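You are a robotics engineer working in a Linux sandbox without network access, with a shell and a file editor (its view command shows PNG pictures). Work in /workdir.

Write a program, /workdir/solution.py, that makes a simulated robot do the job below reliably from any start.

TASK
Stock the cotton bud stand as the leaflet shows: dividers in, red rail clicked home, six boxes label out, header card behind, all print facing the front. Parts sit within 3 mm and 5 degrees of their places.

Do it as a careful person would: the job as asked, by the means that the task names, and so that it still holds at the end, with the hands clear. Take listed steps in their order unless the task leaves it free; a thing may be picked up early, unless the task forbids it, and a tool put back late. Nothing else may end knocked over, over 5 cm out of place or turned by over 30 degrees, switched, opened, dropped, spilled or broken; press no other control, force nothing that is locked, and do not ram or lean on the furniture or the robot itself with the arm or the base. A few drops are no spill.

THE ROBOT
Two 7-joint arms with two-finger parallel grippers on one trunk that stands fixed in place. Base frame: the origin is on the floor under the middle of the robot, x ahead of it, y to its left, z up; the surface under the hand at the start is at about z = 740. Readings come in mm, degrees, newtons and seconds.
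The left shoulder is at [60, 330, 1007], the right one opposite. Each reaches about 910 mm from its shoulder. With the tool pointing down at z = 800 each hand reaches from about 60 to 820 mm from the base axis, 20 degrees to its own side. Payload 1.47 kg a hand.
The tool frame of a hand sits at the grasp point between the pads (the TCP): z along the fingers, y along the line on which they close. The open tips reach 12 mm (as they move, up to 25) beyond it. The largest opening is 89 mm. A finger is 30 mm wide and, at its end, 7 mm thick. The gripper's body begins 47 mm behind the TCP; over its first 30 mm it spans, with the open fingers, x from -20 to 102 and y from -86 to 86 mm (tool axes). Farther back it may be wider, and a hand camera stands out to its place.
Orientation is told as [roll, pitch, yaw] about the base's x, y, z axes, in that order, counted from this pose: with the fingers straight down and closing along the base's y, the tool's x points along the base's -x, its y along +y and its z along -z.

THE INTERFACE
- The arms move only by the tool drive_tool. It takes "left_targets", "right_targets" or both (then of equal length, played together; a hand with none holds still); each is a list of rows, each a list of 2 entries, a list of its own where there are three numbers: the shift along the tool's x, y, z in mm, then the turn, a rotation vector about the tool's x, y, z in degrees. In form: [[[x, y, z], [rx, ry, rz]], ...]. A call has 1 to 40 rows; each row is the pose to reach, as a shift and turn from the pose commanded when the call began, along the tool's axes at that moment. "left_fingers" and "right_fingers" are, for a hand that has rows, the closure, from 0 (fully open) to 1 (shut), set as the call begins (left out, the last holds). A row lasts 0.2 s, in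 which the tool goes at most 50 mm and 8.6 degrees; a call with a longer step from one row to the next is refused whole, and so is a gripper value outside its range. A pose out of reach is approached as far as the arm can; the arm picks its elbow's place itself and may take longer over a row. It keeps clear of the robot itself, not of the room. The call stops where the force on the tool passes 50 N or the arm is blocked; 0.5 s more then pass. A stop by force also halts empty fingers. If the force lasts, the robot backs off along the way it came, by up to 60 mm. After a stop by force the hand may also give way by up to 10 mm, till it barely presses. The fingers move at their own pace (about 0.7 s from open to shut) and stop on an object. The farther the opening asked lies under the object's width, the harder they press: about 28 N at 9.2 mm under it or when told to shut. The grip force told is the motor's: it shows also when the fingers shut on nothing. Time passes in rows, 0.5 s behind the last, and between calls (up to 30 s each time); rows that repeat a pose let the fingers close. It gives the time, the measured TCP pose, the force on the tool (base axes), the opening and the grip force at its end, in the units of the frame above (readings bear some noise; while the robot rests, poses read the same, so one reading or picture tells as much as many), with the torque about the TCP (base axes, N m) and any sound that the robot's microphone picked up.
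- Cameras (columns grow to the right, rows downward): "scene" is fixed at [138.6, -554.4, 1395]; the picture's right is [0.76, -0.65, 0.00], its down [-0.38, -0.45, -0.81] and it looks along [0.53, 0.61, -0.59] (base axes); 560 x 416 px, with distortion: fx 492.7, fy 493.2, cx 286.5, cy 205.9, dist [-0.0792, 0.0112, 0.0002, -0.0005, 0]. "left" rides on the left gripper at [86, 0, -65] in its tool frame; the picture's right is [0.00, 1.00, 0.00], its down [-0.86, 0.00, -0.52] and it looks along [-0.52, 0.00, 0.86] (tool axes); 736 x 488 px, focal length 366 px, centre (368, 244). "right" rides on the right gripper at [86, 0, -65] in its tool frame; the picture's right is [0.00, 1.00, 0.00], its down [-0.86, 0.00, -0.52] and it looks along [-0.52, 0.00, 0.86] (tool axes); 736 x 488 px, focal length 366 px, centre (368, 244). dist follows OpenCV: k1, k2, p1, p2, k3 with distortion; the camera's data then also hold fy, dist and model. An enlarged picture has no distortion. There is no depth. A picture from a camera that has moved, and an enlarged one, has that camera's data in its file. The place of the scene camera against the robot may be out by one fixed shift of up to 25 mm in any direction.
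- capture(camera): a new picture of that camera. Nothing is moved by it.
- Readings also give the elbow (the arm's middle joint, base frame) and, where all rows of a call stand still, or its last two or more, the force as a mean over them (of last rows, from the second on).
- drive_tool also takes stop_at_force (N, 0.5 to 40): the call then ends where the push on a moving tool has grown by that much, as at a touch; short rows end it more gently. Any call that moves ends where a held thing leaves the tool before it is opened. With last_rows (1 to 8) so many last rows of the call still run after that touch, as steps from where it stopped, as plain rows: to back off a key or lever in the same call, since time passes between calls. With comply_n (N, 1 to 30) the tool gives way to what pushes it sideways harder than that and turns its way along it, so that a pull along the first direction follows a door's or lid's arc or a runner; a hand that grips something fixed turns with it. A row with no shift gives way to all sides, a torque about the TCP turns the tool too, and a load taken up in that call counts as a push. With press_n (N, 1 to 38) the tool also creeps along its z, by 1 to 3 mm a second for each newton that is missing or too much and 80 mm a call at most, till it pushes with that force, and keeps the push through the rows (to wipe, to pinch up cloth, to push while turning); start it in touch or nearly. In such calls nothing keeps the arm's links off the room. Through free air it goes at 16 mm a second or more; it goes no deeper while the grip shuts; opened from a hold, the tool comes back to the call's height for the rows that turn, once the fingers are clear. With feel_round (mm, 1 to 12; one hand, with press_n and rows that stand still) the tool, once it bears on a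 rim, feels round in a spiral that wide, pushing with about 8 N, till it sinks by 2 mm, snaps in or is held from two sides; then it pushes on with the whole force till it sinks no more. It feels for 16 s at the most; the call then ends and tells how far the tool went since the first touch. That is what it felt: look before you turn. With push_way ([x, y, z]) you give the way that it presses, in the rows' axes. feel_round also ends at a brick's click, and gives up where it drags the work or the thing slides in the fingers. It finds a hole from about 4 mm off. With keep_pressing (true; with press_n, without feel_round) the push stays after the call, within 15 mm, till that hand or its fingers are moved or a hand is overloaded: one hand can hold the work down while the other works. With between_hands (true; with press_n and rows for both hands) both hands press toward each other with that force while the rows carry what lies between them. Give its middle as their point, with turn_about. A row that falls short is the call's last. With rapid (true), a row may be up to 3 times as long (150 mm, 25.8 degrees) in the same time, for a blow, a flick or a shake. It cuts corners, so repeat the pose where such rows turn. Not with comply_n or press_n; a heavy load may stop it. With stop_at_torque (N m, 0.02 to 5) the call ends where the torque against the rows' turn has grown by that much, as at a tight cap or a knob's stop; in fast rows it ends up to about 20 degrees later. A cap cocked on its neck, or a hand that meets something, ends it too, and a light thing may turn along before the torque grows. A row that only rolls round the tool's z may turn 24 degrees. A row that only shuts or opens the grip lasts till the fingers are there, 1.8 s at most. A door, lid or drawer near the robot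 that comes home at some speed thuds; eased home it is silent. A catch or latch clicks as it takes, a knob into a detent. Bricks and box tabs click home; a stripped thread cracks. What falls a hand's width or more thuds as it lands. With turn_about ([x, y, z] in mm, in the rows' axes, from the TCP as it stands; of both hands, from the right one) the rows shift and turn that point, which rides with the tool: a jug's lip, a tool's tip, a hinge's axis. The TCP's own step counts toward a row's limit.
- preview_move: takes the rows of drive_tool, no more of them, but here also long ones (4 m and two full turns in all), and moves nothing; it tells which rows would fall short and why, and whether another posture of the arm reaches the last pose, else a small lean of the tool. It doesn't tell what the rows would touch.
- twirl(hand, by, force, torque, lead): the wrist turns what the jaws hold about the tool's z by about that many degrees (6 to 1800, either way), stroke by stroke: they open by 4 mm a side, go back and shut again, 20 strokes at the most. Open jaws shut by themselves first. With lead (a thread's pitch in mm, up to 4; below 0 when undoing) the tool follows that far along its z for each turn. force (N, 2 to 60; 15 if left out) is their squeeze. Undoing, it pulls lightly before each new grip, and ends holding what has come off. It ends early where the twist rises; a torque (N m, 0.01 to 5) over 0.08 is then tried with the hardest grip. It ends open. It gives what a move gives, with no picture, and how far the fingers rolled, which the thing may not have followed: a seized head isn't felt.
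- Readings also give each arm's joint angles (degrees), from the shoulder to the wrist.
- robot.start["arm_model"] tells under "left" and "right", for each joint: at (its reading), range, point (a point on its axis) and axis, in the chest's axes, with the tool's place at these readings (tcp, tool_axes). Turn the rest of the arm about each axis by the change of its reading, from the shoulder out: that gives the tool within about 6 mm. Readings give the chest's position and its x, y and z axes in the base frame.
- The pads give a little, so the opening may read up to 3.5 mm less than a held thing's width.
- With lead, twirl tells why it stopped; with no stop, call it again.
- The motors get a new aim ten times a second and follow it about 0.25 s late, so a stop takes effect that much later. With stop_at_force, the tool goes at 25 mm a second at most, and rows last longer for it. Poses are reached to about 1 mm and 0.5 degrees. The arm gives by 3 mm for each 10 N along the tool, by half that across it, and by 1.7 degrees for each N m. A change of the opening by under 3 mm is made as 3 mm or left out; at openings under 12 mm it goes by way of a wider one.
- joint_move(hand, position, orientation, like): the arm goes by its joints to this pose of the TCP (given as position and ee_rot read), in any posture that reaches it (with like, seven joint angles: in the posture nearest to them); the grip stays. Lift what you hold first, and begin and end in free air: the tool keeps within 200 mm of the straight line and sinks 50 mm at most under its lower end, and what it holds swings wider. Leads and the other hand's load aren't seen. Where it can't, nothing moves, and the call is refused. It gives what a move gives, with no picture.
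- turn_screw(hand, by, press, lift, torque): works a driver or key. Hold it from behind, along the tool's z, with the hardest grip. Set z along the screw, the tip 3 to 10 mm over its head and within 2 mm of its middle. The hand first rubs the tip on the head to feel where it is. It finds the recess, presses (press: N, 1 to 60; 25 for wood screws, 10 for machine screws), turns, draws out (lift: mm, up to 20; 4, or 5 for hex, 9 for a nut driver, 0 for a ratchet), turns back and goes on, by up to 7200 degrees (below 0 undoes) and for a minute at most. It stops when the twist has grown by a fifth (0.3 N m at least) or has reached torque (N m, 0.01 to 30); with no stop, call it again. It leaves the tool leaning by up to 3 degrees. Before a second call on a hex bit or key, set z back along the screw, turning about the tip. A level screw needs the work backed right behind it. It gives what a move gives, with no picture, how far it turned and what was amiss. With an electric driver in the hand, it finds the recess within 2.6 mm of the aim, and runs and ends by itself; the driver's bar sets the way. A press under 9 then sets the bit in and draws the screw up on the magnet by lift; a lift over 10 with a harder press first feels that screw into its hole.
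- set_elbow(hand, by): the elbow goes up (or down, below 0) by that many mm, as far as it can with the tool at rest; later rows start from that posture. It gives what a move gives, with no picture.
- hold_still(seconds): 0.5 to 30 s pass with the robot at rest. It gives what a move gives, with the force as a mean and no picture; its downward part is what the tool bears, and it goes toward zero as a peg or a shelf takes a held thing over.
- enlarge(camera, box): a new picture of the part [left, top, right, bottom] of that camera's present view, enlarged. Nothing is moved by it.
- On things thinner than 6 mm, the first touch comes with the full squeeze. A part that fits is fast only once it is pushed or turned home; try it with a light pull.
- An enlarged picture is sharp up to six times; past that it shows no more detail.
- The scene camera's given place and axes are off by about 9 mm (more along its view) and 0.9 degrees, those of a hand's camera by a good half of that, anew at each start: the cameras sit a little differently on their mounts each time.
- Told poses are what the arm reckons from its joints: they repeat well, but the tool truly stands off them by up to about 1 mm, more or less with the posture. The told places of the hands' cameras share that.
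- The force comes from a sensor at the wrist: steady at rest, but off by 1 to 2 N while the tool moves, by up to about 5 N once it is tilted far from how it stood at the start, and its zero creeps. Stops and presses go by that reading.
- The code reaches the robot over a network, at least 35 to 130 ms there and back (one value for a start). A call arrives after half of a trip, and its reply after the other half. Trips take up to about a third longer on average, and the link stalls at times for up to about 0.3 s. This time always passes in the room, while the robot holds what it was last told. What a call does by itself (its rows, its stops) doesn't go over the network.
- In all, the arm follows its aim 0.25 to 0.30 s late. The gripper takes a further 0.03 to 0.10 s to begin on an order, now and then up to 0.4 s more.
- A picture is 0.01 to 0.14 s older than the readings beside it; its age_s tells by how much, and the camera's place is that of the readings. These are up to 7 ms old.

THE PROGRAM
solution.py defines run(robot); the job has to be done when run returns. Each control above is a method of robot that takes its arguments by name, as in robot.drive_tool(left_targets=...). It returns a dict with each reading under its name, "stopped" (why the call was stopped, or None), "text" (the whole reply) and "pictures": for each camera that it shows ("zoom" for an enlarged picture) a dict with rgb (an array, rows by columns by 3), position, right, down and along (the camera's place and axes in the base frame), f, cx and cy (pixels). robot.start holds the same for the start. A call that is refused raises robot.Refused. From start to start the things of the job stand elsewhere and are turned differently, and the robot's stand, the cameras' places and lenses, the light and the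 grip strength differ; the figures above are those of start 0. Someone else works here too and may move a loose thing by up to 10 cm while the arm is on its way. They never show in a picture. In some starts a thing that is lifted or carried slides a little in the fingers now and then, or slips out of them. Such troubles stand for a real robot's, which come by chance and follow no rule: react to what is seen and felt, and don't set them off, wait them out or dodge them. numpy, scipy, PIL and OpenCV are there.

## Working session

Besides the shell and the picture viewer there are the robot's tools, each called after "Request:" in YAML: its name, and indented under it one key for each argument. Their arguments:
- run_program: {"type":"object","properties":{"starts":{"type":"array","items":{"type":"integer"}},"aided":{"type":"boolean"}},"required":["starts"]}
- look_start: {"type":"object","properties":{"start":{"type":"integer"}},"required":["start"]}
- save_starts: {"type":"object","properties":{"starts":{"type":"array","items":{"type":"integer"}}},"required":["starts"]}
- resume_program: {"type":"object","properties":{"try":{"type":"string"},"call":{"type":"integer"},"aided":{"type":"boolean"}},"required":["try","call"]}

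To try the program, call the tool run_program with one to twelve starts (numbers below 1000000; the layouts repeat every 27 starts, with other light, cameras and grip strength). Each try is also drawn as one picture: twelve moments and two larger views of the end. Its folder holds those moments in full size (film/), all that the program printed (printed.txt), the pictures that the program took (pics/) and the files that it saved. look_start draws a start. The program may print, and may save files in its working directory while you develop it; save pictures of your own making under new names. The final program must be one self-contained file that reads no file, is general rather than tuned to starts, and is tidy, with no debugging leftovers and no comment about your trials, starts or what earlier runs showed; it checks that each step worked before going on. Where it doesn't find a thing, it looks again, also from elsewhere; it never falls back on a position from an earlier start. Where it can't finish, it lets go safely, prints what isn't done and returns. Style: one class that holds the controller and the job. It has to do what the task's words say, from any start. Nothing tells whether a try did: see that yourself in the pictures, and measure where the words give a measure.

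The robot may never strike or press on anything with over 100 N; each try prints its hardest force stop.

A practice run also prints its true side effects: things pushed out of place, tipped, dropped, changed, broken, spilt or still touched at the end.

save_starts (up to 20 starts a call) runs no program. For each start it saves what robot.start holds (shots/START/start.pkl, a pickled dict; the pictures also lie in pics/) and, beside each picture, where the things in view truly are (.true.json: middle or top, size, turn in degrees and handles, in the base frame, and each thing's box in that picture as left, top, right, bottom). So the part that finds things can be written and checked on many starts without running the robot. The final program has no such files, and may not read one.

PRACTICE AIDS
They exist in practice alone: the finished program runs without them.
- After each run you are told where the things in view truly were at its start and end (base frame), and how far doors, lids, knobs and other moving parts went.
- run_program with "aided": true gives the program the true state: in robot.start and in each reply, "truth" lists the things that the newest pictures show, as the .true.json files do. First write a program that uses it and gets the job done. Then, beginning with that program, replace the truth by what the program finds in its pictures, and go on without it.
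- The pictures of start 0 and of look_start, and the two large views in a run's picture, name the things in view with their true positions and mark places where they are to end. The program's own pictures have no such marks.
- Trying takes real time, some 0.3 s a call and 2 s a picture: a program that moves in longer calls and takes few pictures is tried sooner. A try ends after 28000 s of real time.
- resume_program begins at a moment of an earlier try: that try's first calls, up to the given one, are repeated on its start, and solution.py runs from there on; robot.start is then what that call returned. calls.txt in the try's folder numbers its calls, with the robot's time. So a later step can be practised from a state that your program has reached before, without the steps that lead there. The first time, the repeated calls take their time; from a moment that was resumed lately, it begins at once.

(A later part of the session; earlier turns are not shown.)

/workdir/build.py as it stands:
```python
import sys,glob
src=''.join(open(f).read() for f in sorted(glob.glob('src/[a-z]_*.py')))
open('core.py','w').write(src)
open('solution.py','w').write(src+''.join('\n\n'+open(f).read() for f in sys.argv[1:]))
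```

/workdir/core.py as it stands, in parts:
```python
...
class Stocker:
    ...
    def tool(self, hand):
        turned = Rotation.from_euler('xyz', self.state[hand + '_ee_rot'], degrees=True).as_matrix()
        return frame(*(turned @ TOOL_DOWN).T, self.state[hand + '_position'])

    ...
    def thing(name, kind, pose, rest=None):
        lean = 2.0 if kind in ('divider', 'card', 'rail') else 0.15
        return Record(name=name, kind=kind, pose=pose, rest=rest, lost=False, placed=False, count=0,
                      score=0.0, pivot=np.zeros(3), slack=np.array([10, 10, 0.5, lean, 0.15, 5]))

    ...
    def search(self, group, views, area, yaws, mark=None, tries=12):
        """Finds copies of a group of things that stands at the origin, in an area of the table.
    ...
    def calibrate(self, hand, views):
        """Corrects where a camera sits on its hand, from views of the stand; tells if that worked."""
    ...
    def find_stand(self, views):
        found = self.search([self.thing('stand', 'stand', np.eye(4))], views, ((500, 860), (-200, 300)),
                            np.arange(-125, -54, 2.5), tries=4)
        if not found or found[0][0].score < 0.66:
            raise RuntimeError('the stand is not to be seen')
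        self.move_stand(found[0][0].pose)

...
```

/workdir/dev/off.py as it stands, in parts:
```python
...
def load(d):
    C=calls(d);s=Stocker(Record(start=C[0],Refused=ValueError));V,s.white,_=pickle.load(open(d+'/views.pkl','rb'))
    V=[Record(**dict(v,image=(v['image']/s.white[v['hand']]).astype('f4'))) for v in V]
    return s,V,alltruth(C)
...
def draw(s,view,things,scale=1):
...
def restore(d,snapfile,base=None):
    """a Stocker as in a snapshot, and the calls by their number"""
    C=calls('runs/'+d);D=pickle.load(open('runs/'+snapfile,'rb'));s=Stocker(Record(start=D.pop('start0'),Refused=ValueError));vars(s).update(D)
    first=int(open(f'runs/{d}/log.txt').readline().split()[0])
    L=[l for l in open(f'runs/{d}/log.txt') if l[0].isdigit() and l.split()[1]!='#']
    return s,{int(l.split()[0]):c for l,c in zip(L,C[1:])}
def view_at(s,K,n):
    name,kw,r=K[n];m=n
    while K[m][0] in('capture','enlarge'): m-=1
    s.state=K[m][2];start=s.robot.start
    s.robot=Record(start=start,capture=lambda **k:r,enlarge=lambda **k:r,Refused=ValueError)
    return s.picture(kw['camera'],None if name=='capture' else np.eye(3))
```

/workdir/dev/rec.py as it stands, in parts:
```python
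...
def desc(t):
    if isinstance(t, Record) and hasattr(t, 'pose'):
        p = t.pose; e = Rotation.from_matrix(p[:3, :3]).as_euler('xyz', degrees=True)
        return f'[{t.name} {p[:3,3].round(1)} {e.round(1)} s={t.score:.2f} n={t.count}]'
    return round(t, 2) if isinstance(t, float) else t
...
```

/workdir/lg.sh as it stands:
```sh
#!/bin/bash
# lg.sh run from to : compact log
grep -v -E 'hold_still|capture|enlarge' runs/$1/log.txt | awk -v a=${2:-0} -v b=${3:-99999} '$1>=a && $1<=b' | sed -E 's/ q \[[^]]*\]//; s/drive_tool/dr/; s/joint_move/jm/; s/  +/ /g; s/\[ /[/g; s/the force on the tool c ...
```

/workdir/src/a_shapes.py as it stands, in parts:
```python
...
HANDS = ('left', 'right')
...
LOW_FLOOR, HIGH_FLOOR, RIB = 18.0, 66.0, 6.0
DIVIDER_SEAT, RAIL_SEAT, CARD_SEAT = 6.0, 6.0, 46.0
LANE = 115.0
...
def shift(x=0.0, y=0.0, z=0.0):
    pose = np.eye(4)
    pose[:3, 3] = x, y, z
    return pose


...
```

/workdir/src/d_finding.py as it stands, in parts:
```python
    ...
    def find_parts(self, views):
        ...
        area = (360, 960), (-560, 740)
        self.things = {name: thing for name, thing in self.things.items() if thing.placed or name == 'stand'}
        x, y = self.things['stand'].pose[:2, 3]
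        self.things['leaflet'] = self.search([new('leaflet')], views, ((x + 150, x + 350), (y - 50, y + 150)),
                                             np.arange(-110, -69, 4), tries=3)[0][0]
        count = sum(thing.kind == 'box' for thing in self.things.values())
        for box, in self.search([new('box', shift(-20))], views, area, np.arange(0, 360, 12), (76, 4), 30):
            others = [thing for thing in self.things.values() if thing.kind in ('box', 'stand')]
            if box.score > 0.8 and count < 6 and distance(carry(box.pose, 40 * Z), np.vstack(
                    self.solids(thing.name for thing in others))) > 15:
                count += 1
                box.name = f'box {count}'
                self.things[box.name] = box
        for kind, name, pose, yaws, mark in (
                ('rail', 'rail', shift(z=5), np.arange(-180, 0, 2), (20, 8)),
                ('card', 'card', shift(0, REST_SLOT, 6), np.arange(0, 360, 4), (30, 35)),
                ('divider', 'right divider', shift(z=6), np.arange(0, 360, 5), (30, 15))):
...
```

View /workdir/runs/028_start0/film.png

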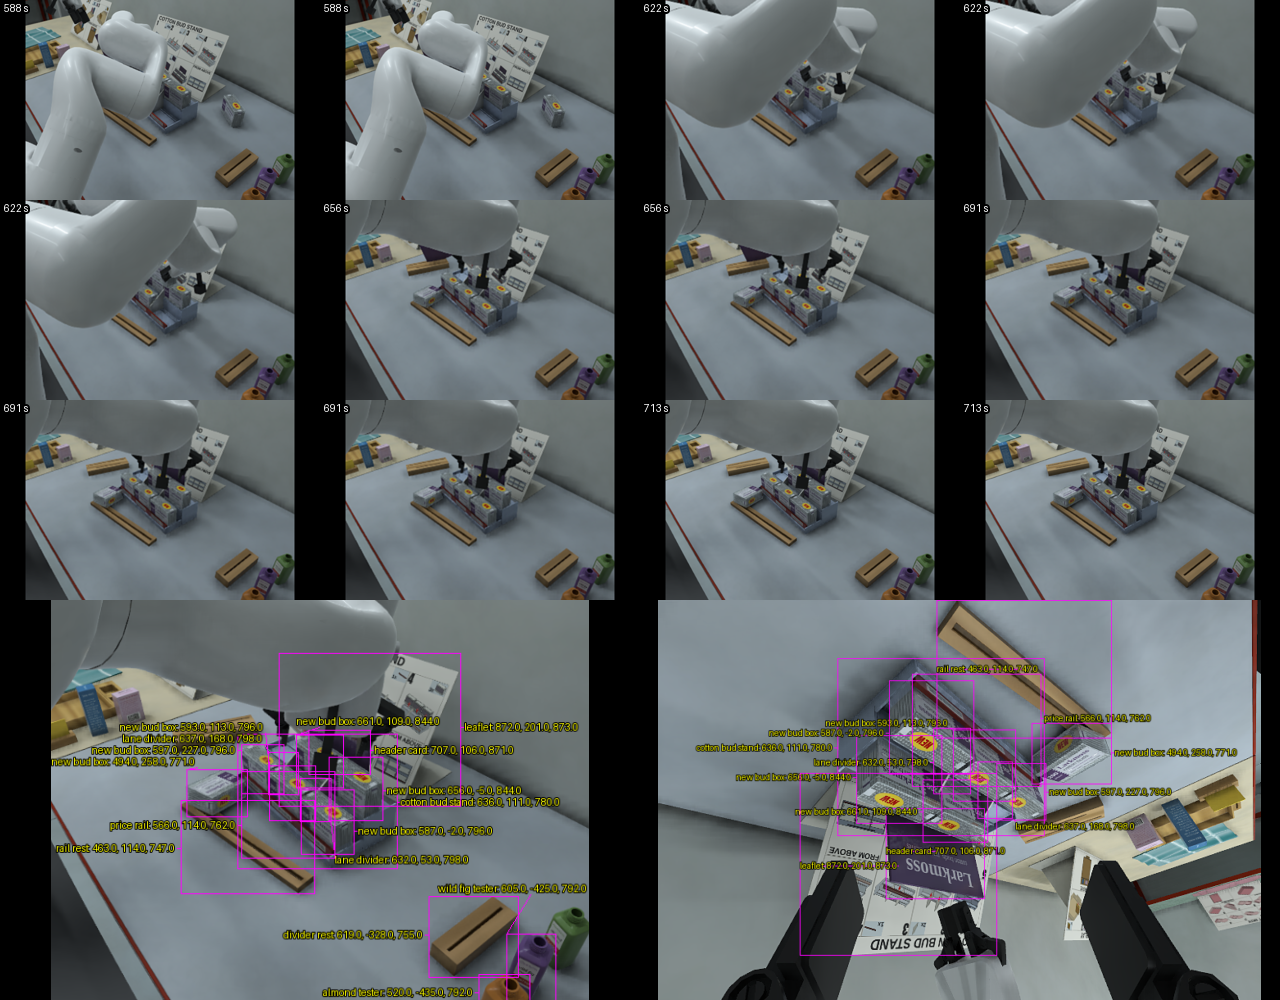

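```bash
cd /workdir; sed -i 's/6.0, 6.0, 46.0/6.0, 6.0, 36.0/' src/a_shapes.py; python build.py dev/rec.py dev/try1.py; export OMP_NUM_THREADS=1 OPENBLAS_NUM_THREADS=1
cat > t.py <<'E'
from dev.off import *
for n in (1,8,14):
    s,V,T=load(f'runs/011_start{n}')
    print(n,len(V),[v.hand for v in V])
    views=V[:4]
    t=time.time();s.find_stand(views)
    for h in HANDS: print(s.calibrate(h,[v for v in V[4:] if v.hand==h]))
    for v in views: v.camera=v.tool@s.mount[v.hand]
    R=s.search([s.thing('box','box',shift(-20))],views,((360,960),(-560,740)),np.arange(0,360,12),(76,4),30)
    for b, in R[:16]: print('  ',desc(b))
    print([ (t['centre'][:2],t['yaw']) for t in T if t['name']=='new bud box'],time.time()-t)
E
python t.py
```

```text
1 14 ['left', 'left', 'right', 'right', 'left', 'left', 'left', 'left', 'left', 'right', 'right', 'right', 'right', 'right']
True
True
   box [434.6 304.6 740.1] [  0.    0.  -82.5] s=0.92 n=376
   box [640.2 325.4 740.1] [ -0.   -0.  -78.5] s=0.91 n=491
   box [ 734.9 -261.9  740.3] [ -0.    0.  -58.7] s=0.91 n=559
   box [515.4 301.2 740.2] [ 0.   0.  92.1] s=0.90 n=353
   box [ 441.  -208.   740.3] [ 0.   0.  80.5] s=0.88 n=301
   box [ 627.3 -224.1  740.1] [ -0.1   0.  -86. ] s=0.87 n=565
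   box [513.9 341.1 740. ] [ -0.   -0.  -88.2] s=0.68 n=293
   box [440.  264.7 740. ] [ 0.  -0.  97.7] s=0.63 n=344
   box [648.1 286.  740.3] [  0.    0.  101.3] s=0.63 n=489
   box [ 447.8 -168.7  740.3] [ -0.   -0.  -99.5] s=0.61 n=292
   box [ 755.8 -296.3  740.2] [ -0.   -0.  120.9] s=0.57 n=514
   box [ 630.2 -264.2  740.2] [ 0. -0. 94.] s=0.54 n=478
   box [514.6 321.8 740.2] [ 0.   0.  92.1] s=0.48 n=348
   box [469.4 279.  740. ] [  -0.     0.  -168.8] s=0.45 n=382
   box [ 629.  -242.9  740.1] [ -0.    0.  -85.1] s=0.42 n=531
   box [ 661.7 -255.3  740. ] [   0.    -0.1 -178.5] s=0.38 n=541
[([435.0, 305.0], -82.0), ([515.0, 301.0], 92.0), ([640.0, 325.0], -79.0), ([441.0, -208.0], 80.0), ([627.0, -224.0], -86.0), ([735.0, -262.0], -59.0)] 13.153752088546753
8 14 ['left', 'left', 'right', 'right', 'left', 'left', 'left', 'left', 'left', 'right', 'right', 'right', 'right', 'right']
True
True
   box [751.8 372.1 740.2] [ -0.1  -0.  -87. ] s=0.96 n=503
   box [751.8 372.1 740.2] [ -0.1  -0.  -87. ] s=0.96 n=503
   box [ 852.8 -160.2  740.2] [  -0.    -0.1 -115.2] s=0.94 n=548
   box [ 667.1 -183.5  740.4] [  -0.    -0.1 -100.7] s=0.93 n=583
   box [ 667.  -183.5  740.4] [  -0.1   -0.1 -100.7] s=0.92 n=583
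   box [643.6 353.4 740.1] [ 0.   0.  79.7] s=0.92 n=399
   box [ 520.4 -151.6  740.4] [ -0.   -0.  160.3] s=0.91 n=398
   box [541.1 351.1 740.1] [  0.   -0.1 113.3] s=0.90 n=291
   box [525.5 387.5 740. ] [  0.    0.  -66.4] s=0.72 n=225
   box [753.8 331.8 740.2] [ 0.   0.  92.8] s=0.63 n=485
   box [ 835.7 -196.3  740.4] [ 0.   0.  64.8] s=0.55 n=509
   box [ 659.7 -222.8  740.4] [ 0.  -0.  79.3] s=0.53 n=533
   box [ 482.5 -138.2  740.3] [  0.   -0.  -19.6] s=0.51 n=386
   box [650.8 392.8 739.9] [  0.   -0.  -99.8] s=0.50 n=404
   box [887.4 300.5 739.9] [ 0.  -0.  66.1] s=0.40 n=382
   box [403.6 756.7 740. ] [  0.   -0.  -70.6] s=0.36 n=154
[([541.0, 351.0], 114.0), ([643.0, 353.0], 80.0), ([751.0, 372.0], -87.0), ([520.0, -152.0], 160.0), ([667.0, -183.0], -101.0), ([852.0, -160.0], -115.0)] 13.313154220581055
14 14 ['left', 'left', 'right', 'right', 'left', 'left', 'left', 'left', 'left', 'right', 'right', 'right', 'right', 'right']
True
True
   box [715.1 403.3 740.2] [ -0.   -0.  -93.7] s=0.96 n=416
   box [ 666.2 -117.7  740.2] [ -0.1   0.  -93. ] s=0.94 n=596
   box [ 828.6 -119.   740.1] [ -0.1  -0.  -47. ] s=0.93 n=525
   box [ 577.9 -142.3  740.2] [ 0.1 -0.  62.3] s=0.91 n=489
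   box [519.1 434.5 740. ] [ -0.   -0.  -71.6] s=0.89 n=155
   box [629.2 416.5 740. ] [  0.   -0.  117.7] s=0.86 n=332
   box [629.4 416.4 739.9] [  0.    0.  117.7] s=0.85 n=335
   box [712.3 363.2 740.3] [ 0.   0.  85.9] s=0.67 n=397
   box [ 664.  -157.8  740.2] [ 0.  -0.  86.3] s=0.64 n=533
   box [ 856.  -148.4  740.1] [  0.1  -0.  133.3] s=0.63 n=475
   box [ 596.6 -106.9  740.3] [  -0.     0.  -117.6] s=0.59 n=535
   box [532.2 396.4 740. ] [ -0.    0.  108.5] s=0.49 n=198
   box [609.7 453.  740.1] [ -0.    0.1 -61.5] s=0.44 n=343
   box [643.9 457.6 740.1] [   0.     0.  -155.5] s=0.43 n=313
   box [608.3 449.9 740. ] [ -0.    0.  -52.8] s=0.40 n=321
   box [ 649.1 -119.8  740.1] [ -0.   -0.  -69.4] s=0.39 n=557
[([519.0, 434.0], -71.0), ([629.0, 416.0], 118.0), ([715.0, 403.0], -94.0), ([580.0, -143.0], 62.0), ([668.0, -118.0], -93.0), ([830.0, -119.0], -47.0)] 13.27057957649231
```

```bash
cd /workdir; sed -i 's/box.score > 0.8 and/box.score > 0.78 and/' src/d_finding.py; python build.py dev/rec.py dev/try1.py
```

```text
(no output)
```

Request:
run_program:
  starts: [1,2,3,5,8,14]
  aided: true

```text
start 1: the program ran to its end; ended at 849 s after 485 calls; force stops 0; side effects: none; picture: runs/029_start1/film.png
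truly, at the start (base frame, mm): cotton bud stand middle [671.0, 46.0, 780.0], turned -84.0 degrees; lane divider middle [714.0, 462.0, 798.0], turned 21.0 degrees; lane divider middle [589.0, -339.0, 798.0], turned -13.0 degrees; header card middle [700.0, 500.0, 841.0], turned 21.0 degrees; new bud box middle [435.0, 305.0, 778.0], turned -82.0 degrees; new bud box middle [515.0, 301.0, 778.0], turned 92.0 degrees; new bud box middle [640.0, 325.0, 778.0], turned -79.0 degrees; new bud box middle [441.0, -208.0, 778.0], turned 80.0 degrees; new bud box middle [627.0, -224.0, 778.0], turned -86.0 degrees; new bud box middle [735.0, -262.0, 778.0], turned -59.0 degrees; price rail middle [465.0, 49.0, 761.0], turned -75.0 degrees; large wash carton middle [400.0, 728.0, 807.0], turned -96.0 degrees; rail rest middle [465.0, 49.0, 747.0], turned -75.0 degrees; price card middle [290.0, 730.0, 776.0], turned 180.0 degrees; price card rest middle [290.0, 730.0, 751.0], turned -180.0 degrees; small cream carton middle [500.0, 730.0, 785.0], turned -177.0 degrees
truly, at the end (base frame, mm): cotton bud stand middle [671.0, 46.0, 780.0], turned -84.0 degrees; lane divider middle [663.0, 104.0, 799.0], turned 6.0 degrees; lane divider middle [676.0, -11.0, 799.0], turned 6.0 degrees; header card middle [740.0, 53.0, 871.0], turned -84.0 degrees; new bud box middle [683.0, 163.0, 844.0], turned -84.0 degrees; new bud box middle [616.0, 157.0, 796.0], turned -84.0 degrees; new bud box middle [695.0, 48.0, 844.0], turned -84.0 degrees; new bud box middle [641.0, -73.0, 796.0], turned -84.0 degrees; new bud box middle [707.0, -65.0, 844.0], turned -84.0 degrees; new bud box middle [628.0, 41.0, 796.0], turned -84.0 degrees; price rail middle [601.0, 39.0, 762.0], turned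 -84.0 degrees; leaflet middle [908.0, 115.0, 873.0], turned -88.0 degrees; divider rest middle [589.0, -339.0, 755.0], turned -13.0 degrees; rail rest middle [465.0, 49.0, 747.0], turned -75.0 degrees; almond tester middle [520.0, -485.0, 792.0], turned -10.0 degrees; wild fig tester middle [605.0, -475.0, 792.0], turned -78.0 degrees
DONE
cpu 273 calls 485

start 2: the program ran to its end; ended at 666 s after 371 calls; force stops 0; side effects: bs header is still touched; picture: runs/029_start2/film.png
truly, at the start (base frame, mm): cotton bud stand middle [692.0, 91.0, 780.0], turned -96.0 degrees; lane divider middle [593.0, 492.0, 798.0], turned -14.0 degrees; lane divider middle [631.0, -330.0, 798.0], turned -21.0 degrees; header card middle [602.0, 532.0, 841.0], turned -14.0 degrees; new bud box middle [428.0, 302.0, 778.0], turned -77.0 degrees; new bud box middle [609.0, 367.0, 778.0], turned 101.0 degrees; new bud box middle [753.0, 352.0, 778.0], turned -95.0 degrees; new bud box middle [454.0, -168.0, 778.0], turned 84.0 degrees; new bud box middle [564.0, -189.0, 778.0], turned -127.0 degrees; new bud box middle [685.0, -173.0, 778.0], turned -139.0 degrees; price rail middle [527.0, 101.0, 761.0], turned -84.0 degrees; large wash carton middle [400.0, 778.0, 807.0], turned -96.0 degrees; price card middle [290.0, 780.0, 776.0], turned -180.0 degrees; price card rest middle [290.0, 780.0, 751.0], turned -180.0 degrees; small cream carton middle [500.0, 780.0, 785.0], turned -177.0 degrees; rail rest middle [527.0, 101.0, 747.0], turned -84.0 degrees
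truly, at the end (base frame, mm): cotton bud stand middle [684.0, 90.0, 780.0], turned -93.0 degrees; lane divider middle [686.0, 147.0, 798.0], turned -3.0 degrees; lane divider middle [680.0, 32.0, 798.0], turned -3.0 degrees; header card middle [441.0, 330.0, 1080.0], turned 0.0 degrees; new bud box middle [709.0, 90.0, 844.0], turned -93.0 degrees; new bud box middle [647.0, 206.0, 796.0], turned -93.0 degrees; new bud box middle [714.0, 204.0, 844.0], turned -93.0 degrees; new bud box middle [636.0, -23.0, 796.0], turned -93.0 degrees; new bud box middle [703.0, -26.0, 844.0], turned -93.0 degrees; new bud box middle [641.0, 92.0, 796.0], turned -93.0 degrees; price rail middle [614.0, 93.0, 762.0], turned -93.0 degrees; divider rest middle [631.0, -329.0, 755.0], turned -21.0 degrees; rail rest middle [527.0, 101.0, 747.0], turned -84.0 degrees; olive leaf tester middle [690.0, -435.0, 792.0], turned -110.0 degrees
slot 9 RuntimeError('the left hand has no free route')
cpu 240 calls 371

start 3: the program ran to its end; ended at 383 s after 210 calls; force stops 0; side effects: none; picture: runs/029_start3/film.png
truly, at the start (base frame, mm): cotton bud stand middle [633.0, -50.0, 780.0], turned -89.0 degrees; lane divider middle [685.0, 366.0, 798.0], turned 16.0 degrees; lane divider middle [742.0, -439.0, 798.0], turned -30.0 degrees; header card middle [674.0, 405.0, 841.0], turned 16.0 degrees; new bud box middle [476.0, 215.0, 778.0], turned -83.0 degrees; new bud box middle [563.0, 227.0, 778.0], turned 72.0 degrees; new bud box middle [800.0, 216.0, 778.0], turned 31.0 degrees; new bud box middle [503.0, -302.0, 778.0], turned 64.0 degrees; new bud box middle [606.0, -354.0, 778.0], turned -86.0 degrees; new bud box middle [695.0, -299.0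, 778.0], turned -109.0 degrees; price rail middle [459.0, -37.0, 761.0], turned -81.0 degrees; rail rest middle [459.0, -37.0, 747.0], turned -81.0 degrees; almond tester middle [520.0, -585.0, 792.0], turned -10.0 degrees; wild fig tester middle [605.0, -575.0, 792.0], turned -78.0 degrees; divider rest middle [742.0, -439.0, 755.0], turned -30.0 degrees; olive leaf tester middle [690.0, -585.0, 792.0], turned -110.0 degrees
truly, at the end (base frame, mm): cotton bud stand middle [633.0, -50.0, 780.0], turned -89.0 degrees; lane divider middle [631.0, 7.0, 799.0], turned 1.0 degrees; lane divider middle [633.0, -108.0, 799.0], turned 1.0 degrees; header card middle [755.0, 427.0, 863.0], turned 16.0 degrees; new bud box middle [499.0, 283.0, 778.0], turned -84.0 degrees; new bud box middle [563.0, 227.0, 778.0], turned 72.0 degrees; new bud box middle [800.0, 216.0, 778.0], turned 31.0 degrees; new bud box middle [503.0, -302.0, 778.0], turned 64.0 degrees; new bud box middle [659.0, -49.0, 844.0], turned -89.0 degrees; new bud box middle [695.0, -299.0, 778.0], turned -109.0 degrees; price rail middle [563.0, -52.0, 762.0], turned -89.0 degrees; rail rest middle [459.0, -37.0, 747.0], turned -81.0 degrees; card rest middle [681.0, 383.0, 755.0], turned 16.0 degrees; wild fig tester middle [605.0, -575.0, 792.0], turned -78.0 degrees; small cream carton middle [500.0, 630.0, 785.0], turned -177.0 degrees; large wash carton middle [400.0, 628.0, 807.0], turned -96.0 degrees
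slot 4 RuntimeError('the box 3 is not where it was')
cpu 220 calls 210

start 5: the program ran to its end; ended at 209 s after 106 calls; force stops 0; side effects: none; picture: runs/029_start5/film.png
truly, at the start (base frame, mm): cotton bud stand middle [655.0, 134.0, 780.0], turned -95.0 degrees; lane divider middle [649.0, 548.0, 798.0], turned -4.0 degrees; lane divider middle [725.0, -267.0, 798.0], turned -20.0 degrees; header card middle [652.0, 589.0, 841.0], turned -4.0 degrees; new bud box middle [526.0, 424.0, 778.0], turned -106.0 degrees; new bud box middle [618.0, 440.0, 778.0], turned 65.0 degrees; new bud box middle [802.0, 391.0, 778.0], turned -85.0 degrees; new bud box middle [477.0, -121.0, 778.0], turned 59.0 degrees; new bud box middle [615.0, -123.0, 778.0], turned -106.0 degrees; new bud box middle [709.0, -141.0, 778.0], turned -68.0 degrees; price rail middle [516.0, 140.0, 761.0], turned -89.0 degrees; rail rest middle [516.0, 140.0, 747.0], turned -89.0 degrees; almond tester middle [520.0, -385.0, 792.0], turned -10.0 degrees; wild fig tester middle [605.0, -375.0, 792.0], turned -78.0 degrees; divider rest middle [725.0, -267.0, 755.0], turned -20.0 degrees; card rest middle [650.0, 568.0, 755.0], turned -4.0 degrees
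truly, at the end (base frame, mm): cotton bud stand middle [655.0, 134.0, 780.0], turned -95.0 degrees; lane divider middle [649.0, 547.0, 798.0], turned -4.0 degrees; lane divider middle [648.0, 78.0, 799.0], turned -5.0 degrees; header card middle [735.0, 583.0, 863.0], turned -4.0 degrees; new bud box middle [526.0, 424.0, 778.0], turned -106.0 degrees; new bud box middle [618.0, 440.0, 778.0], turned 65.0 degrees; new bud box middle [802.0, 391.0, 778.0], turned -85.0 degrees; new bud box middle [477.0, -121.0, 778.0], turned 59.0 degrees; new bud box middle [615.0, -123.0, 778.0], turned -106.0 degrees; new bud box middle [709.0, -141.0, 778.0], turned -68.0 degrees; price rail middle [516.0, 140.0, 761.0], turned -89.0 degrees; card rest middle [650.0, 567.0, 755.0], turned -3.0 degrees; small cream carton middle [500.0, 830.0, 785.0], turned -177.0 degrees; large wash carton middle [400.0, 828.0, 807.0], turned -96.0 degrees; almond tester middle [520.0, -385.0, 792.0], turned -10.0 degrees; wild fig tester middle [605.0, -375.0, 792.0], turned -78.0 degrees
slot 1 RuntimeError('the way to the left divider is not free')
cpu 200 calls 106

start 8: the program did not end by itself; ended at 74 s after 46 calls; force stops 0; side effects: none; picture: runs/029_start8/film.png
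truly, at the start (base frame, mm): cotton bud stand middle [716.0, 98.0, 780.0], turned -89.0 degrees; lane divider middle [645.0, 498.0, 798.0], turned 4.0 degrees; lane divider middle [743.0, -321.0, 798.0], turned 30.0 degrees; header card middle [643.0, 538.0, 841.0], turned 4.0 degrees; new bud box middle [541.0, 351.0, 778.0], turned 114.0 degrees; new bud box middle [643.0, 353.0, 778.0], turned 80.0 degrees; new bud box middle [751.0, 372.0, 778.0], turned -87.0 degrees; new bud box middle [520.0, -152.0, 778.0], turned 160.0 degrees; new bud box middle [667.0, -183.0, 778.0], turned -101.0 degrees; new bud box middle [852.0, -160.0, 778.0], turned -115.0 degrees; price rail middle [546.0, 94.0, 761.0], turned -98.0 degrees; rail rest middle [546.0, 94.0, 747.0], turned -98.0 degrees; card rest middle [644.0, 518.0, 755.0], turned 4.0 degrees; almond tester middle [570.0, -435.0, 792.0], turned -10.0 degrees
truly, at the end (base frame, mm): cotton bud stand middle [716.0, 98.0, 780.0], turned -89.0 degrees; lane divider middle [645.0, 498.0, 798.0], turned 4.0 degrees; lane divider middle [743.0, -321.0, 798.0], turned 30.0 degrees; header card middle [643.0, 538.0, 841.0], turned 4.0 degrees; new bud box middle [541.0, 351.0, 778.0], turned 114.0 degrees; new bud box middle [643.0, 353.0, 778.0], turned 80.0 degrees; new bud box middle [751.0, 372.0, 778.0], turned -87.0 degrees; new bud box middle [520.0, -152.0, 778.0], turned 160.0 degrees; new bud box middle [667.0, -183.0, 778.0], turned -101.0 degrees; new bud box middle [852.0, -160.0, 778.0], turned -115.0 degrees; price rail middle [546.0, 94.0, 761.0], turned -98.0 degrees; card rest middle [644.0, 518.0, 755.0], turned 4.0 degrees; almond tester middle [570.0, -435.0, 792.0], turned -10.0 degrees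; divider rest middle [743.0, -321.0, 755.0], turned 30.0 degrees; wild fig tester middle [655.0, -425.0, 792.0], turned -78.0 degrees; rail rest middle [546.0, 94.0, 747.0], turned -98.0 degrees

start 14: the program ran to its end; ended at 522 s after 293 calls; force stops 0; side effects: none; picture: runs/029_start14/film.png
truly, at the start (base frame, mm): cotton bud stand middle [704.0, 151.0, 780.0], turned -92.0 degrees; lane divider middle [717.0, -213.0, 798.0], turned 0.0 degrees; header card middle [685.0, 594.0, 841.0], turned 26.0 degrees; new bud box middle [519.0, 434.0, 778.0], turned -71.0 degrees; new bud box middle [629.0, 416.0, 778.0], turned 118.0 degrees; new bud box middle [715.0, 403.0, 778.0], turned -94.0 degrees; new bud box middle [580.0, -143.0, 778.0], turned 62.0 degrees; new bud box middle [668.0, -118.0, 778.0], turned -93.0 degrees; new bud box middle [830.0, -119.0, 778.0], turned -47.0 degrees; price rail middle [510.0, 141.0, 761.0], turned -82.0 degrees; wild fig ticket middle [530.0, -610.0, 771.0], turned -90.0 degrees; almond ticket middle [530.0, -535.0, 771.0], turned -90.0 degrees; ticket rest middle [530.0, -610.0, 751.0], turned -90.0 degrees; tester stand middle [645.0, -610.0, 757.0], turned -90.0 degrees; almond tester middle [570.0, -385.0, 792.0], turned -10.0 degrees; wild fig tester middle [655.0, -375.0, 792.0], turned -78.0 degrees
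truly, at the end (base frame, mm): cotton bud stand middle [696.0, 149.0, 780.0], turned -89.0 degrees; lane divider middle [694.0, 207.0, 799.0], turned 1.0 degrees; lane divider middle [695.0, 92.0, 799.0], turned 1.0 degrees; header card middle [759.0, 630.0, 863.0], turned 26.0 degrees; new bud box middle [721.0, 151.0, 844.0], turned -89.0 degrees; new bud box middle [721.0, 35.0, 844.0], turned -89.0 degrees; new bud box middle [719.0, 266.0, 844.0], turned -89.0 degrees; new bud box middle [650.0, 149.0, 799.0], turned -90.0 degrees; new bud box middle [668.0, -118.0, 778.0], turned -93.0 degrees; new bud box middle [830.0, -119.0, 778.0], turned -47.0 degrees; price rail middle [626.0, 148.0, 762.0], turned -89.0 degrees; rail rest middle [510.0, 141.0, 747.0], turned -82.0 degrees; leaflet middle [926.0, 191.0, 873.0], turned -90.0 degrees; divider rest middle [716.0, -213.0, 755.0], turned 0.0 degrees; card rest middle [694.0, 574.0, 755.0], turned 26.0 degrees
slot 6 RuntimeError('the box 4 does not sit in its place')
cpu 235 calls 293
```

```bash
cd /workdir; ls -la runs/029_start8; cat runs/029_start8/printed.txt; tail -5 runs/029_start8/log.txt | cut -c1-200; tail -3 runs/029_start8/calls.txt; free -m; nproc; for n in 1 2 3 5 14; do du -sh runs/029_start$n; done; df -h /workdir | tail -1
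```

```text
total 17088
drwxr-xr-x  4 agent agent     4096 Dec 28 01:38 .
drwxr-xr-x 43 agent agent     4096 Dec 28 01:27 ..
-rw-r--r--  1 agent agent 15950157 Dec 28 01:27 calls.pkl
-rw-r--r--  1 agent agent      914 Jan  1  1970 calls.txt
drwxr-xr-x  2 agent agent     4096 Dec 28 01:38 film
-rw-r--r--  1 agent agent  1435513 Jan  1  1970 film.png
-rw-r--r--  1 agent agent     3398 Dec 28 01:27 log.txt
drwxr-xr-x  2 agent agent     4096 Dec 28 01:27 pics
-rw-r--r--  1 agent agent        0 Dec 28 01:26 printed.txt
-rw-r--r--  1 agent agent    79541 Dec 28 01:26 solution.py
42   joint_move right t 68.7 [619.9, 112.2, 1054.7] [-11.0, 33.5, 139.2] q [48, 41, 1, 53, -34, 75, 92] F [-1.2, 0.2, 0.7] w 88.8 0.1  
43   hold_still 
44   capture right
45   joint_move right t 72.7 [607.1, -36.5, 1053.3] [-11.6, -1.6, 96.2] q [28, 20, 1, 81, -4, 68, 114] F [-0.3, -0.4, 0.9] w 88.8 0.0  
46   joint_move right t 74.2 [559.9, -153.2, 1073.7] [14.5, -24.5, 39.4] q [16, -2, -6, 108, 28, 62, 137] F [0.3, -0.3, 2.4] w 88.8 0.0  
44 69.9 s capture
45 72.7 s joint_move
46 74.2 s joint_move
               total        used        free      shared  buff/cache   available
Mem:            3984         348        3237          13         621        3636
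Swap:              0           0           0
2
170M	runs/029_start1
154M	runs/029_start2
88M	runs/029_start3
51M	runs/029_start5
121M	runs/029_start14
/dev/vda        252G  3.0G   79G   4% /
```

```bash
cd /workdir; W=200 ./lg.sh 029_start1 | grep '#' | grep -v '# stand' | cut -c1-200
```

```text
47 # [stand [670.7 46.6 740. ] [0.1 0. -83.9] s=0.99 n=2963]
47 # [leaflet [911.4 115.6 740.4] [-0.1 0. -87.5] s=0.89 n=170]
47 # [box 1 [515.3 301.4 740.4] [-0. 0. 92.2] s=0.92 n=353]
47 # [box 2 [640.1 325.4 740.4] [-0.1 -0. -78.6] s=0.92 n=494]
47 # [box 3 [441. -207.4 740.3] [0. 0. 80.4] s=0.92 n=303]
47 # [box 4 [434.5 305. 740.3] [0. 0.1 -82.5] s=0.89 n=377]
47 # [box 5 [734.9 -261.8 740.3] [-0. 0. -58.9] s=0.89 n=559]
47 # [box 6 [627.4 -223.8 740.1] [-0.1 0. -86. ] s=0.88 n=565]
47 # [rail rest [465. 49.1 740.2] [0.1 0. -74.8] s=0.80 n=322]
47 # [rail [465. 49. 744.7] [0.3 0.1 -74.8] s=0.94 n=332]
47 # [card rest [706.9 480.8 740.2] [0.1 0. 21.3] s=0.83 n=180]
47 # [card [698.9 500.1 746.2] [0.5 0.1 21.3] s=0.93 n=182]
47 # [divider rest [589.1 -339.1 739.7] [-0. 0. -12.8] s=0.80 n=247]
47 # [right divider [588.7 -339. 745.7] [0. -0. -12.8] s=0.96 n=207]
47 # [left divider [713.9 462.4 746.3] [-0.1 0. 21.1] s=0.96 n=210]
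47 # plan right divider right 1.25 42 [-20.05 0. 64.95 180. 0. 0. ] 0
52 # close look [right divider [588.4 -339.2 745.8] [0. -0. -12.9] s=0.78 n=82] [divider rest [588.7 -339.4 740.2] [-0. 0. -12.9] s=0.92 n=56]
62 # measured [stand [671. 46.5 740.1] [0. -0. -83.9] s=0.98 n=1074] [right divider [671.6 -11.8 834.8] [0. 0. 6.] s=0.91 n=166] [0.35 0.01 0.96 0.01 -0.08 0.02]
67 # measured [stand [671.1 46.8 740.3] [0. -0. -83.9] s=0.98 n=982] [right divider [672.3 -11.1 809.1] [0. 0. 6.] s=0.92 n=163] [-0.01 -0.02 -0.13 0.01 -0.02 -0.01]
75 # stopped 0.14 [0.41 -0.1 0.17 0.05 -0.08 -0.06]
80 # check [right divider [675.6 -10.9 746.3] [-0.2 0. 5.8] s=0.86 n=162] [0.18 -0.19 0.16 -0.12 0.05 -0.33] 0.29 0.35
80 # plan card 0.73 42 [0. 0. 172.61 180. 0. 0. ]
89 # close look [card [699.4 499.5 746.2] [0.5 0.1 21.2] s=0.80 n=82] [card rest [707.2 480.3 740.2] [0.1 0. 21.2] s=0.91 n=50] [left divider [712.4 461.6 745.9] [0.3 -0. 21.2] s=0.86 n=101]
100 # slid [card [800.6 537.3 771.8] [-0.6 -15.5 21.4] s=0.91 n=62]
100 # slid [card rest [707. 479.6 740. ] [0.1 0. 21.2] s=0.91 n=50]
100 # slid [left divider [710.3 459.5 746. ] [0.1 -0.1 21.2] s=0.76 n=41]
100 # plan left divider left 2.85 34 [-38.28 0. 57.07 176.69 0. 34.35] 0
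106 # close look [left divider [710.6 459.4 745.9] [-0.1 -0.1 21.1] s=0.82 n=77] [card rest [707.1 479.6 740. ] [0.1 0. 21.3] s=0.86 n=32] [card [801.7 537.8 772.2] [-0.9 -15.4 21.2] s=0.73 n=21]
115 # measured [stand [670.4 46.6 739.9] [-0.1 -0. -83.8] s=0.94 n=1097] [left divider [663.9 103.5 835. ] [-0. 0.3 6.1] s=0.94 n=180] [4.43 0.01 1.21 -0.11 0.21 0.08]
120 # measured [stand [670.7 46.8 740.2] [-0. 0. -83.8] s=0.95 n=973] [left divider [659. 103.4 808.9] [-0. 0.4 6.1] s=0.93 n=176] [0.16 -0. 0.05 0. 0.19 0.02]
129 # stopped 0.86 [0.24 -0.06 0.8 0.15 0.09 -0.06]
134 # check [left divider [663.2 104.1 746.7] [0.1 0.1 6.2] s=0.96 n=148] [0.27 0.28 0.26 0.09 0.05 -0.01] 0.46 0.1
134 # plan rail left 2.15 15 [0. 0. 41.72 180. 0. 0. ] 0
139 # close look [rail [464.7 48.9 744.3] [0.1 0.1 -74.8] s=0.91 n=80] [rail rest [464.5 49.6 739.9] [0.1 0.1 -74.8] s=0.89 n=42]
149 # measured [stand [670.4 45.5 740.4] [-0. 0.1 -83.9] s=0.94 n=565] [rail [595.9 34.1 796.4] [0.5 -3.4 -83.6] s=0.96 n=148] [0.59 0.23 1.13 0.3 0.17 -0.03]
155 # measured [stand [670.6 45.4 740.2] [0. 0.1 -83.9] s=0.93 n=484] [rail [601.1 33.7 772. ] [0.3 -3.8 -84.1] s=0.93 n=146] [-0.19 0.08 -0.27 0.2 -0.03 0.01]
163 # stopped 10.26 [-1.84 -0.15 11.28 0.07 -1.34 -0.18]
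167 # measured [stand [670.5 45.4 740.1] [0.1 0.1 -83.9] s=0.92 n=505] [rail [600.1 39.8 771. ] [0.1 -1.1 -84.3] s=0.94 n=143] [0.03 0.04 -0.08 0.03 -0.03 -0.08]
177 # stopped 0.63 [-0.43 0.46 1.64 0.01 0.11 0.08]
184 # check [rail [600.2 38.2 746.2] [-1.7 0.1 -83.9] s=0.90 n=141] [-0.1 -0.92 0.38 -1.81 0.01 0. ] 0.57 1.81
184 # plan box 2 left 1.39 42 [-2.71 0. 57.25 179.56 0. 12.56] 0.0
189 # close look [box 2 [640.2 325.1 740.8] [-0. 0. -78.8] s=0.94 n=146]
199 # measured [stand [670.9 45.5 739.9] [0.2 0. -83.8] s=0.92 n=674] [box 2 [695.7 47.3 874.5] [0.2 0.2 -83.8] s=0.89 n=253] [0.54 0.14 0.54 0.05 0.18 -0.1 ]
204 # stopped 1.48 [0.3 0.06 1.48 0.07 0.05 -0.04]
209 # check [box 2 [695.6 48. 807. ] [0.3 0.1 -83.7] s=0.87 n=308] [0.19 0.36 0.66 0.15 -0.06 0.13] 0.73 0.2
209 # plan box 4 left 0.82 42 [0. 0. 57.44 180. 0. 0. ] 0.0
215 # close look [box 4 [434.7 304.3 740.6] [0. 0.1 -82.3] s=0.89 n=161]
225 # measured [stand [670.7 45.4 740. ] [0.2 0.1 -83.9] s=0.93 n=561] [box 4 [682.3 162.7 874.7] [0.1 0.7 -83.8] s=0.80 n=245] [-0.28 0.09 0.67 0.05 0.5 -0.05]
230 # stopped 1.03 [0.02 0.42 1.03 -0.08 0.24 0.21]
235 # check [box 4 [683.4 162.2 806.9] [0.2 -0.2 -83.6] s=0.90 n=300] [0.98 0.19 0.72 0.02 -0.24 0.24] 1.11 0.33
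235 # plan box 6 right 1.63 42 [0. 0. 57.44 0. 180. 0. ] 3.0
244 # close look [box 6 [627.1 -224. 740.7] [-0. 0.1 -86.3] s=0.92 n=161]
254 # measured [stand [671.1 46.8 739.8] [0.3 0.1 -83.9] s=0.88 n=487] [box 6 [707.3 -65.4 874.9] [3.5 0.3 -83.9] s=0.89 n=222] [-0.28 0.07 -0.14 0.12 0.22 -0.05]
259 # stopped 1.04 [-0.47 -0.43 2.15 2.73 0.07 -0.08]
264 # check [box 6 [706.8 -65. 807.1] [0.5 -0.2 -83.9] s=0.92 n=284] [-0.22 -0.72 1.11 0.2 -0.22 -0.01] 1.45 0.3
264 # plan box 5 right 3.01 26 [0. 0. 73.44 180. 0. 0. ] 12.06
270 # close look [box 5 [734.3 -262. 740.6] [-0. 0. -58.9] s=0.93 n=161]
280 # measured [stand [670.8 45.9 739.8] [0.3 -0. -83.9] s=0.82 n=394] [box 5 [627.3 41.3 861.4] [10. -0.2 -84. ] s=0.94 n=285] [0.17 -0.06 0.2 -0.1 -0.21 -0.07]
286 # stopped -2.63 [-0.1 1.34 5.25 10.15 0.11 -0.1 ]
291 # check [box 5 [628.5 41. 758.9] [0.2 -0.2 -84. ] s=0.86 n=316] [0.66 1.07 0.76 -0.03 -0.29 -0.1 ] 1.41 0.31
291 # plan box 1 left 3.1 26 [0. 0. 73.44 0. 180. 0. ] 12.06
298 # close look [box 1 [515.4 300.9 740.7] [0. 0. 92.3] s=0.94 n=161]
308 # measured [stand [670.5 47. 740.2] [0.2 0.1 -83.8] s=0.82 n=389] [box 1 [615.1 155.5 862.5] [10. -0.1 -84.1] s=0.91 n=257] [0.43 -0.17 0.65 -0.1 -0.07 -0.03]
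314 # stopped -2.19 [0.07 1.11 5.63 9.87 -0.12 0.06]
319 # check [box 1 [614.8 156.9 759.3] [-0.5 -0. -83.8] s=0.90 n=348] [-0.33 0.32 1.03 -0.71 -0.06 0.06] 1.35 0.71
319 # plan box 3 right 3.07 26 [0. 0. 73.44 180. 0. 0. ] 12.06
326 # close look [box 3 [440.9 -207.6 740.7] [0. 0. 80.] s=0.90 n=161]
335 # measured [stand [671. 46.5 740.3] [0.2 0. -83.9] s=0.78 n=353] [box 3 [639.8 -72.9 862.1] [10.5 -0.3 -83.7] s=0.95 n=289] [0.28 0.04 0.21 -0.03 -0.26 0.05]
341 # stopped -2.54 [0.14 0.98 5.31 10. 0.1 0.04]
346 # check [box 3 [640.3 -72.9 758.8] [-0. -0.1 -83.9] s=0.92 n=322] [0.39 0.83 0.58 -0.16 -0.1 0.04] 1.15 0.19
346 # plan card left 2.88 42 [-3.23 0. 176.64 169.14 0. 61.56] 0
354 # close look [card [801.3 537.5 773.7] [-0.8 -16.7 21.4] s=0.89 n=87] [card rest [706.3 480.1 739.9] [0.1 0. 21.3] s=0.86 n=30]
364 # measured [stand [670.7 46.7 740.3] [0.1 0.1 -83.9] s=0.82 n=288] [card [741.3 54.4 837. ] [0.1 -0. -83.9] s=0.81 n=140] [-1.95 -0.09 0.87 -0.05 1.99 -0.02]
369 # measured [stand [670.6 47. 740.2] [0.2 0.1 -83.8] s=0.85 n=288] [card [741.8 52.4 813. ] [0.2 -2.1 -83.9] s=0.75 n=133] [-0.26 -0.07 -0.25 -0.01 -0.03 0.04]
378 # stopped 2.54 [-0.19 0.55 2.56 0. -0.15 -0.07]
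382 # measured [stand [670.6 47. 740.1] [0.2 0.1 -83.8] s=0.85 n=284] [card [742.2 55.4 812.6] [0.2 0.1 -83.8] s=0.80 n=133] [0.31 -0.01 0.06 -0.01 -0.06 -0.03]
391 # stopped 3.42 [-0.15 -0.3 3.4 0.05 0.17 -0.14]
395 # measured [stand [670.8 46.8 740.1] [0.2 0.1 -83.8] s=0.85 n=295] [card [741. 53.9 811.9] [0.3 0.2 -83.9] s=0.74 n=134] [0.79 0.19 -0.25 0.05 -0.25 -0.03]
404 # stopped 2.62 [0.26 0.6 2.66 -0.15 -0.31 0.06]
408 # measured [stand [670.3 46.7 740.1] [0.2 0.2 -83.8] s=0.85 n=284] [card [741.6 53.5 812.4] [0.1 0.1 -83.8] s=0.77 n=134] [-0.02 -0.14 -0.03 -0.03 0.12 0.02]
417 # stopped 2.62 [-0.31 -0.13 2.63 -0.13 -0.1 -0.04]
421 # measured [stand [670.9 46.6 740.1] [0.2 0.2 -83.9] s=0.86 n=298] [card [740.9 54.1 812.1] [0.1 0.2 -83.9] s=0.72 n=134] [0.62 0.17 -0.01 0.03 -0.17 -0.04]
430 # stopped 2.66 [-0.64 0.63 2.66 0.28 0.03 0.11]
434 # measured [stand [670.4 46.7 740. ] [0.3 0.2 -83.9] s=0.86 n=288] [card [741.6 55.2 812.1] [0.6 0.5 -83.8] s=0.76 n=134] [0.44 -0.06 -0.08 -0.02 -0.2 -0. ]
443 # stopped 3.48 [-0.31 -0.05 3.44 -0.29 0.31 -0.08]
447 # measured [stand [670.7 46.5 740. ] [0.3 0.2 -83.8] s=0.84 n=305] [card [740.7 54. 812. ] [-0. 0.6 -83.9] s=0.74 n=134] [0.48 0.14 -0.05 0.03 -0.13 -0.02]
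456 # stopped 2.7 [-0.26 1.37 2.72 0.19 -0.13 -0.04]
460 # measured [stand [670.6 46.6 740. ] [0.3 0.2 -83.8] s=0.88 n=294] [card [743.4 54.3 812.4] [0.6 0.2 -83.8] s=0.82 n=134] [0.15 -0.26 -0.07 -0.06 -0.1 0.02]
469 # stopped 2.97 [-0.04 0.15 2.96 0.05 0.06 0.08]
473 # measured [stand [670.5 46.5 740. ] [0.3 0.2 -83.8] s=0.86 n=294] [card [741.4 54.5 811.6] [0.3 0.5 -83.6] s=0.76 n=134] [0.32 0.13 -0.35 0.05 -0.11 0.04]
480 # stopped 2.19 [1.02 0.94 2.22 -0.15 -0.26 -0.01]
485 # check [card [740.2 54.4 777.1] [0.1 0.1 -83.8] s=0.57 n=172] [-0.62 -1.31 0.79 -0.19 -0.08 0.1 ] 1.47 0.23
```

```bash
cd /workdir; export OMP_NUM_THREADS=1 OPENBLAS_NUM_THREADS=1; ./lg.sh 029_start1 364 380 | cut -c1-200; ls runs/029_start1/snap*; cat > t.py <<'E'
from dev.off import *
s,K=restore('029_start1','029_start1/snap346.pkl')
def P(p,e): 
    M=np.eye(4);M[:3,:3]=Rotation.from_euler('xyz',e,degrees=True).as_matrix();M[:3,3]=p;return M
card=s.things['card'];card.pose=P([741.8,52.4,813.],[.2,-2.1,-83.9])
ims=[]
for n in (368,369):
    v=view_at(s,K,n);ims.append(draw(s,v,[t for t in s.things.values() if t.placed or t.name in('stand','card')],2))
cv2.imwrite('/tmp/a.png',np.vstack(ims))
E
python t.py
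```

```text
364 # stand 0 [stand [670.7 46.7 740.3] [0.1 0.1 -83.9] s=0.83 n=289] [0.53 1.24 -2.89 -0.05 0.04 -0.01]
364 # measured [stand [670.7 46.7 740.3] [0.1 0.1 -83.9] s=0.82 n=288] [card [741.3 54.4 837. ] [0.1 -0. -83.9] s=0.81 n=140] [-1.95 -0.09 0.87 -0.05 1.99 -0.02]
365 dr left t 675.8 [739.1, 64.7, 1012.2] [-0.3, 44.1, 95.9] F [0.2, 0.4, -0.7] w 4.0 25.4 
366 dr left t 677.6 [739.8, 65.7, 988.4] [-0.3, 44.1, 95.9] F [-0.4, 0.3, -0.1] w 4.0 26.3 
369 # stand 0 [stand [670.6 47. 740.2] [0.2 0.1 -83.8] s=0.85 n=288] [0.62 1.32 -3.02 -0.04 0.06 -0.02]
369 # measured [stand [670.6 47. 740.2] [0.2 0.1 -83.8] s=0.85 n=288] [card [741.8 52.4 813. ] [0.2 -2.1 -83.9] s=0.75 n=133] [-0.26 -0.07 -0.25 -0.01 -0.03 0.04]
370 dr left t 681.3 [739.5, 64.2, 988.5] [-0.3, 44.1, 95.9] F [0.0, 0.6, -0.5] w 4.0 25.9 
371 dr left t 682.2 [739.8, 65.7, 988.3] [-0.3, 44.1, 95.9] F [0.0, 0.2, -0.1] w 4.0 25.9 
372 dr left t 683.1 [739.9, 65.7, 988.3] [-0.3, 44.1, 95.9] F [-0.2, 0.2, -0.3] w 4.0 25.4 
373 dr left t 683.9 [738.2, 66.0, 988.3] [-0.3, 44.1, 95.9] F [-0.3, 0.5, -0.5] w 4.0 25.8 
374 dr left t 684.8 [739.8, 66.1, 988.1] [-0.3, 44.1, 96.0] F [-0.5, 0.6, -0.5] w 4.0 25.7 
375 dr left t 686.5 [740.0, 65.2, 981.3] [-0.3, 44.1, 95.9] F [0.0, 0.5, -0.4] w 4.0 26.3 
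376 dr left t 688.7 [739.7, 68.2, 981.1] [-0.3, 44.1, 95.9] F [-0.4, -1.3, -0.6] w 4.0 25.7 
377 dr left t 690.4 [740.6, 62.8, 977.0] [-0.3, 42.3, 95.9] F [-0.4, -1.2, -0.2] w 4.0 25.4 
378 dr left t 694.8 [740.6, 61.9, 954.8] [-0.3, 42.0, 95.9] F [0.0, 0.7, 0.7] w 4.0 26.2 stopped in row 17 (left hand): TOUCH
378 # stopped 2.54 [-0.19 0.55 2.56 0. -0.15 -0.07]
379 dr left t 697.3 [740.8, 62.1, 988.7] [-0.5, 41.8, 95.8] F [0.0, 0.4, -0.4] w 4.0 25.8 
runs/029_start1/snap134.pkl
runs/029_start1/snap184.pkl
runs/029_start1/snap209.pkl
runs/029_start1/snap235.pkl
runs/029_start1/snap264.pkl
runs/029_start1/snap291.pkl
runs/029_start1/snap319.pkl
runs/029_start1/snap346.pkl
runs/029_start1/snap47.pkl
runs/029_start1/snap80.pkl
```

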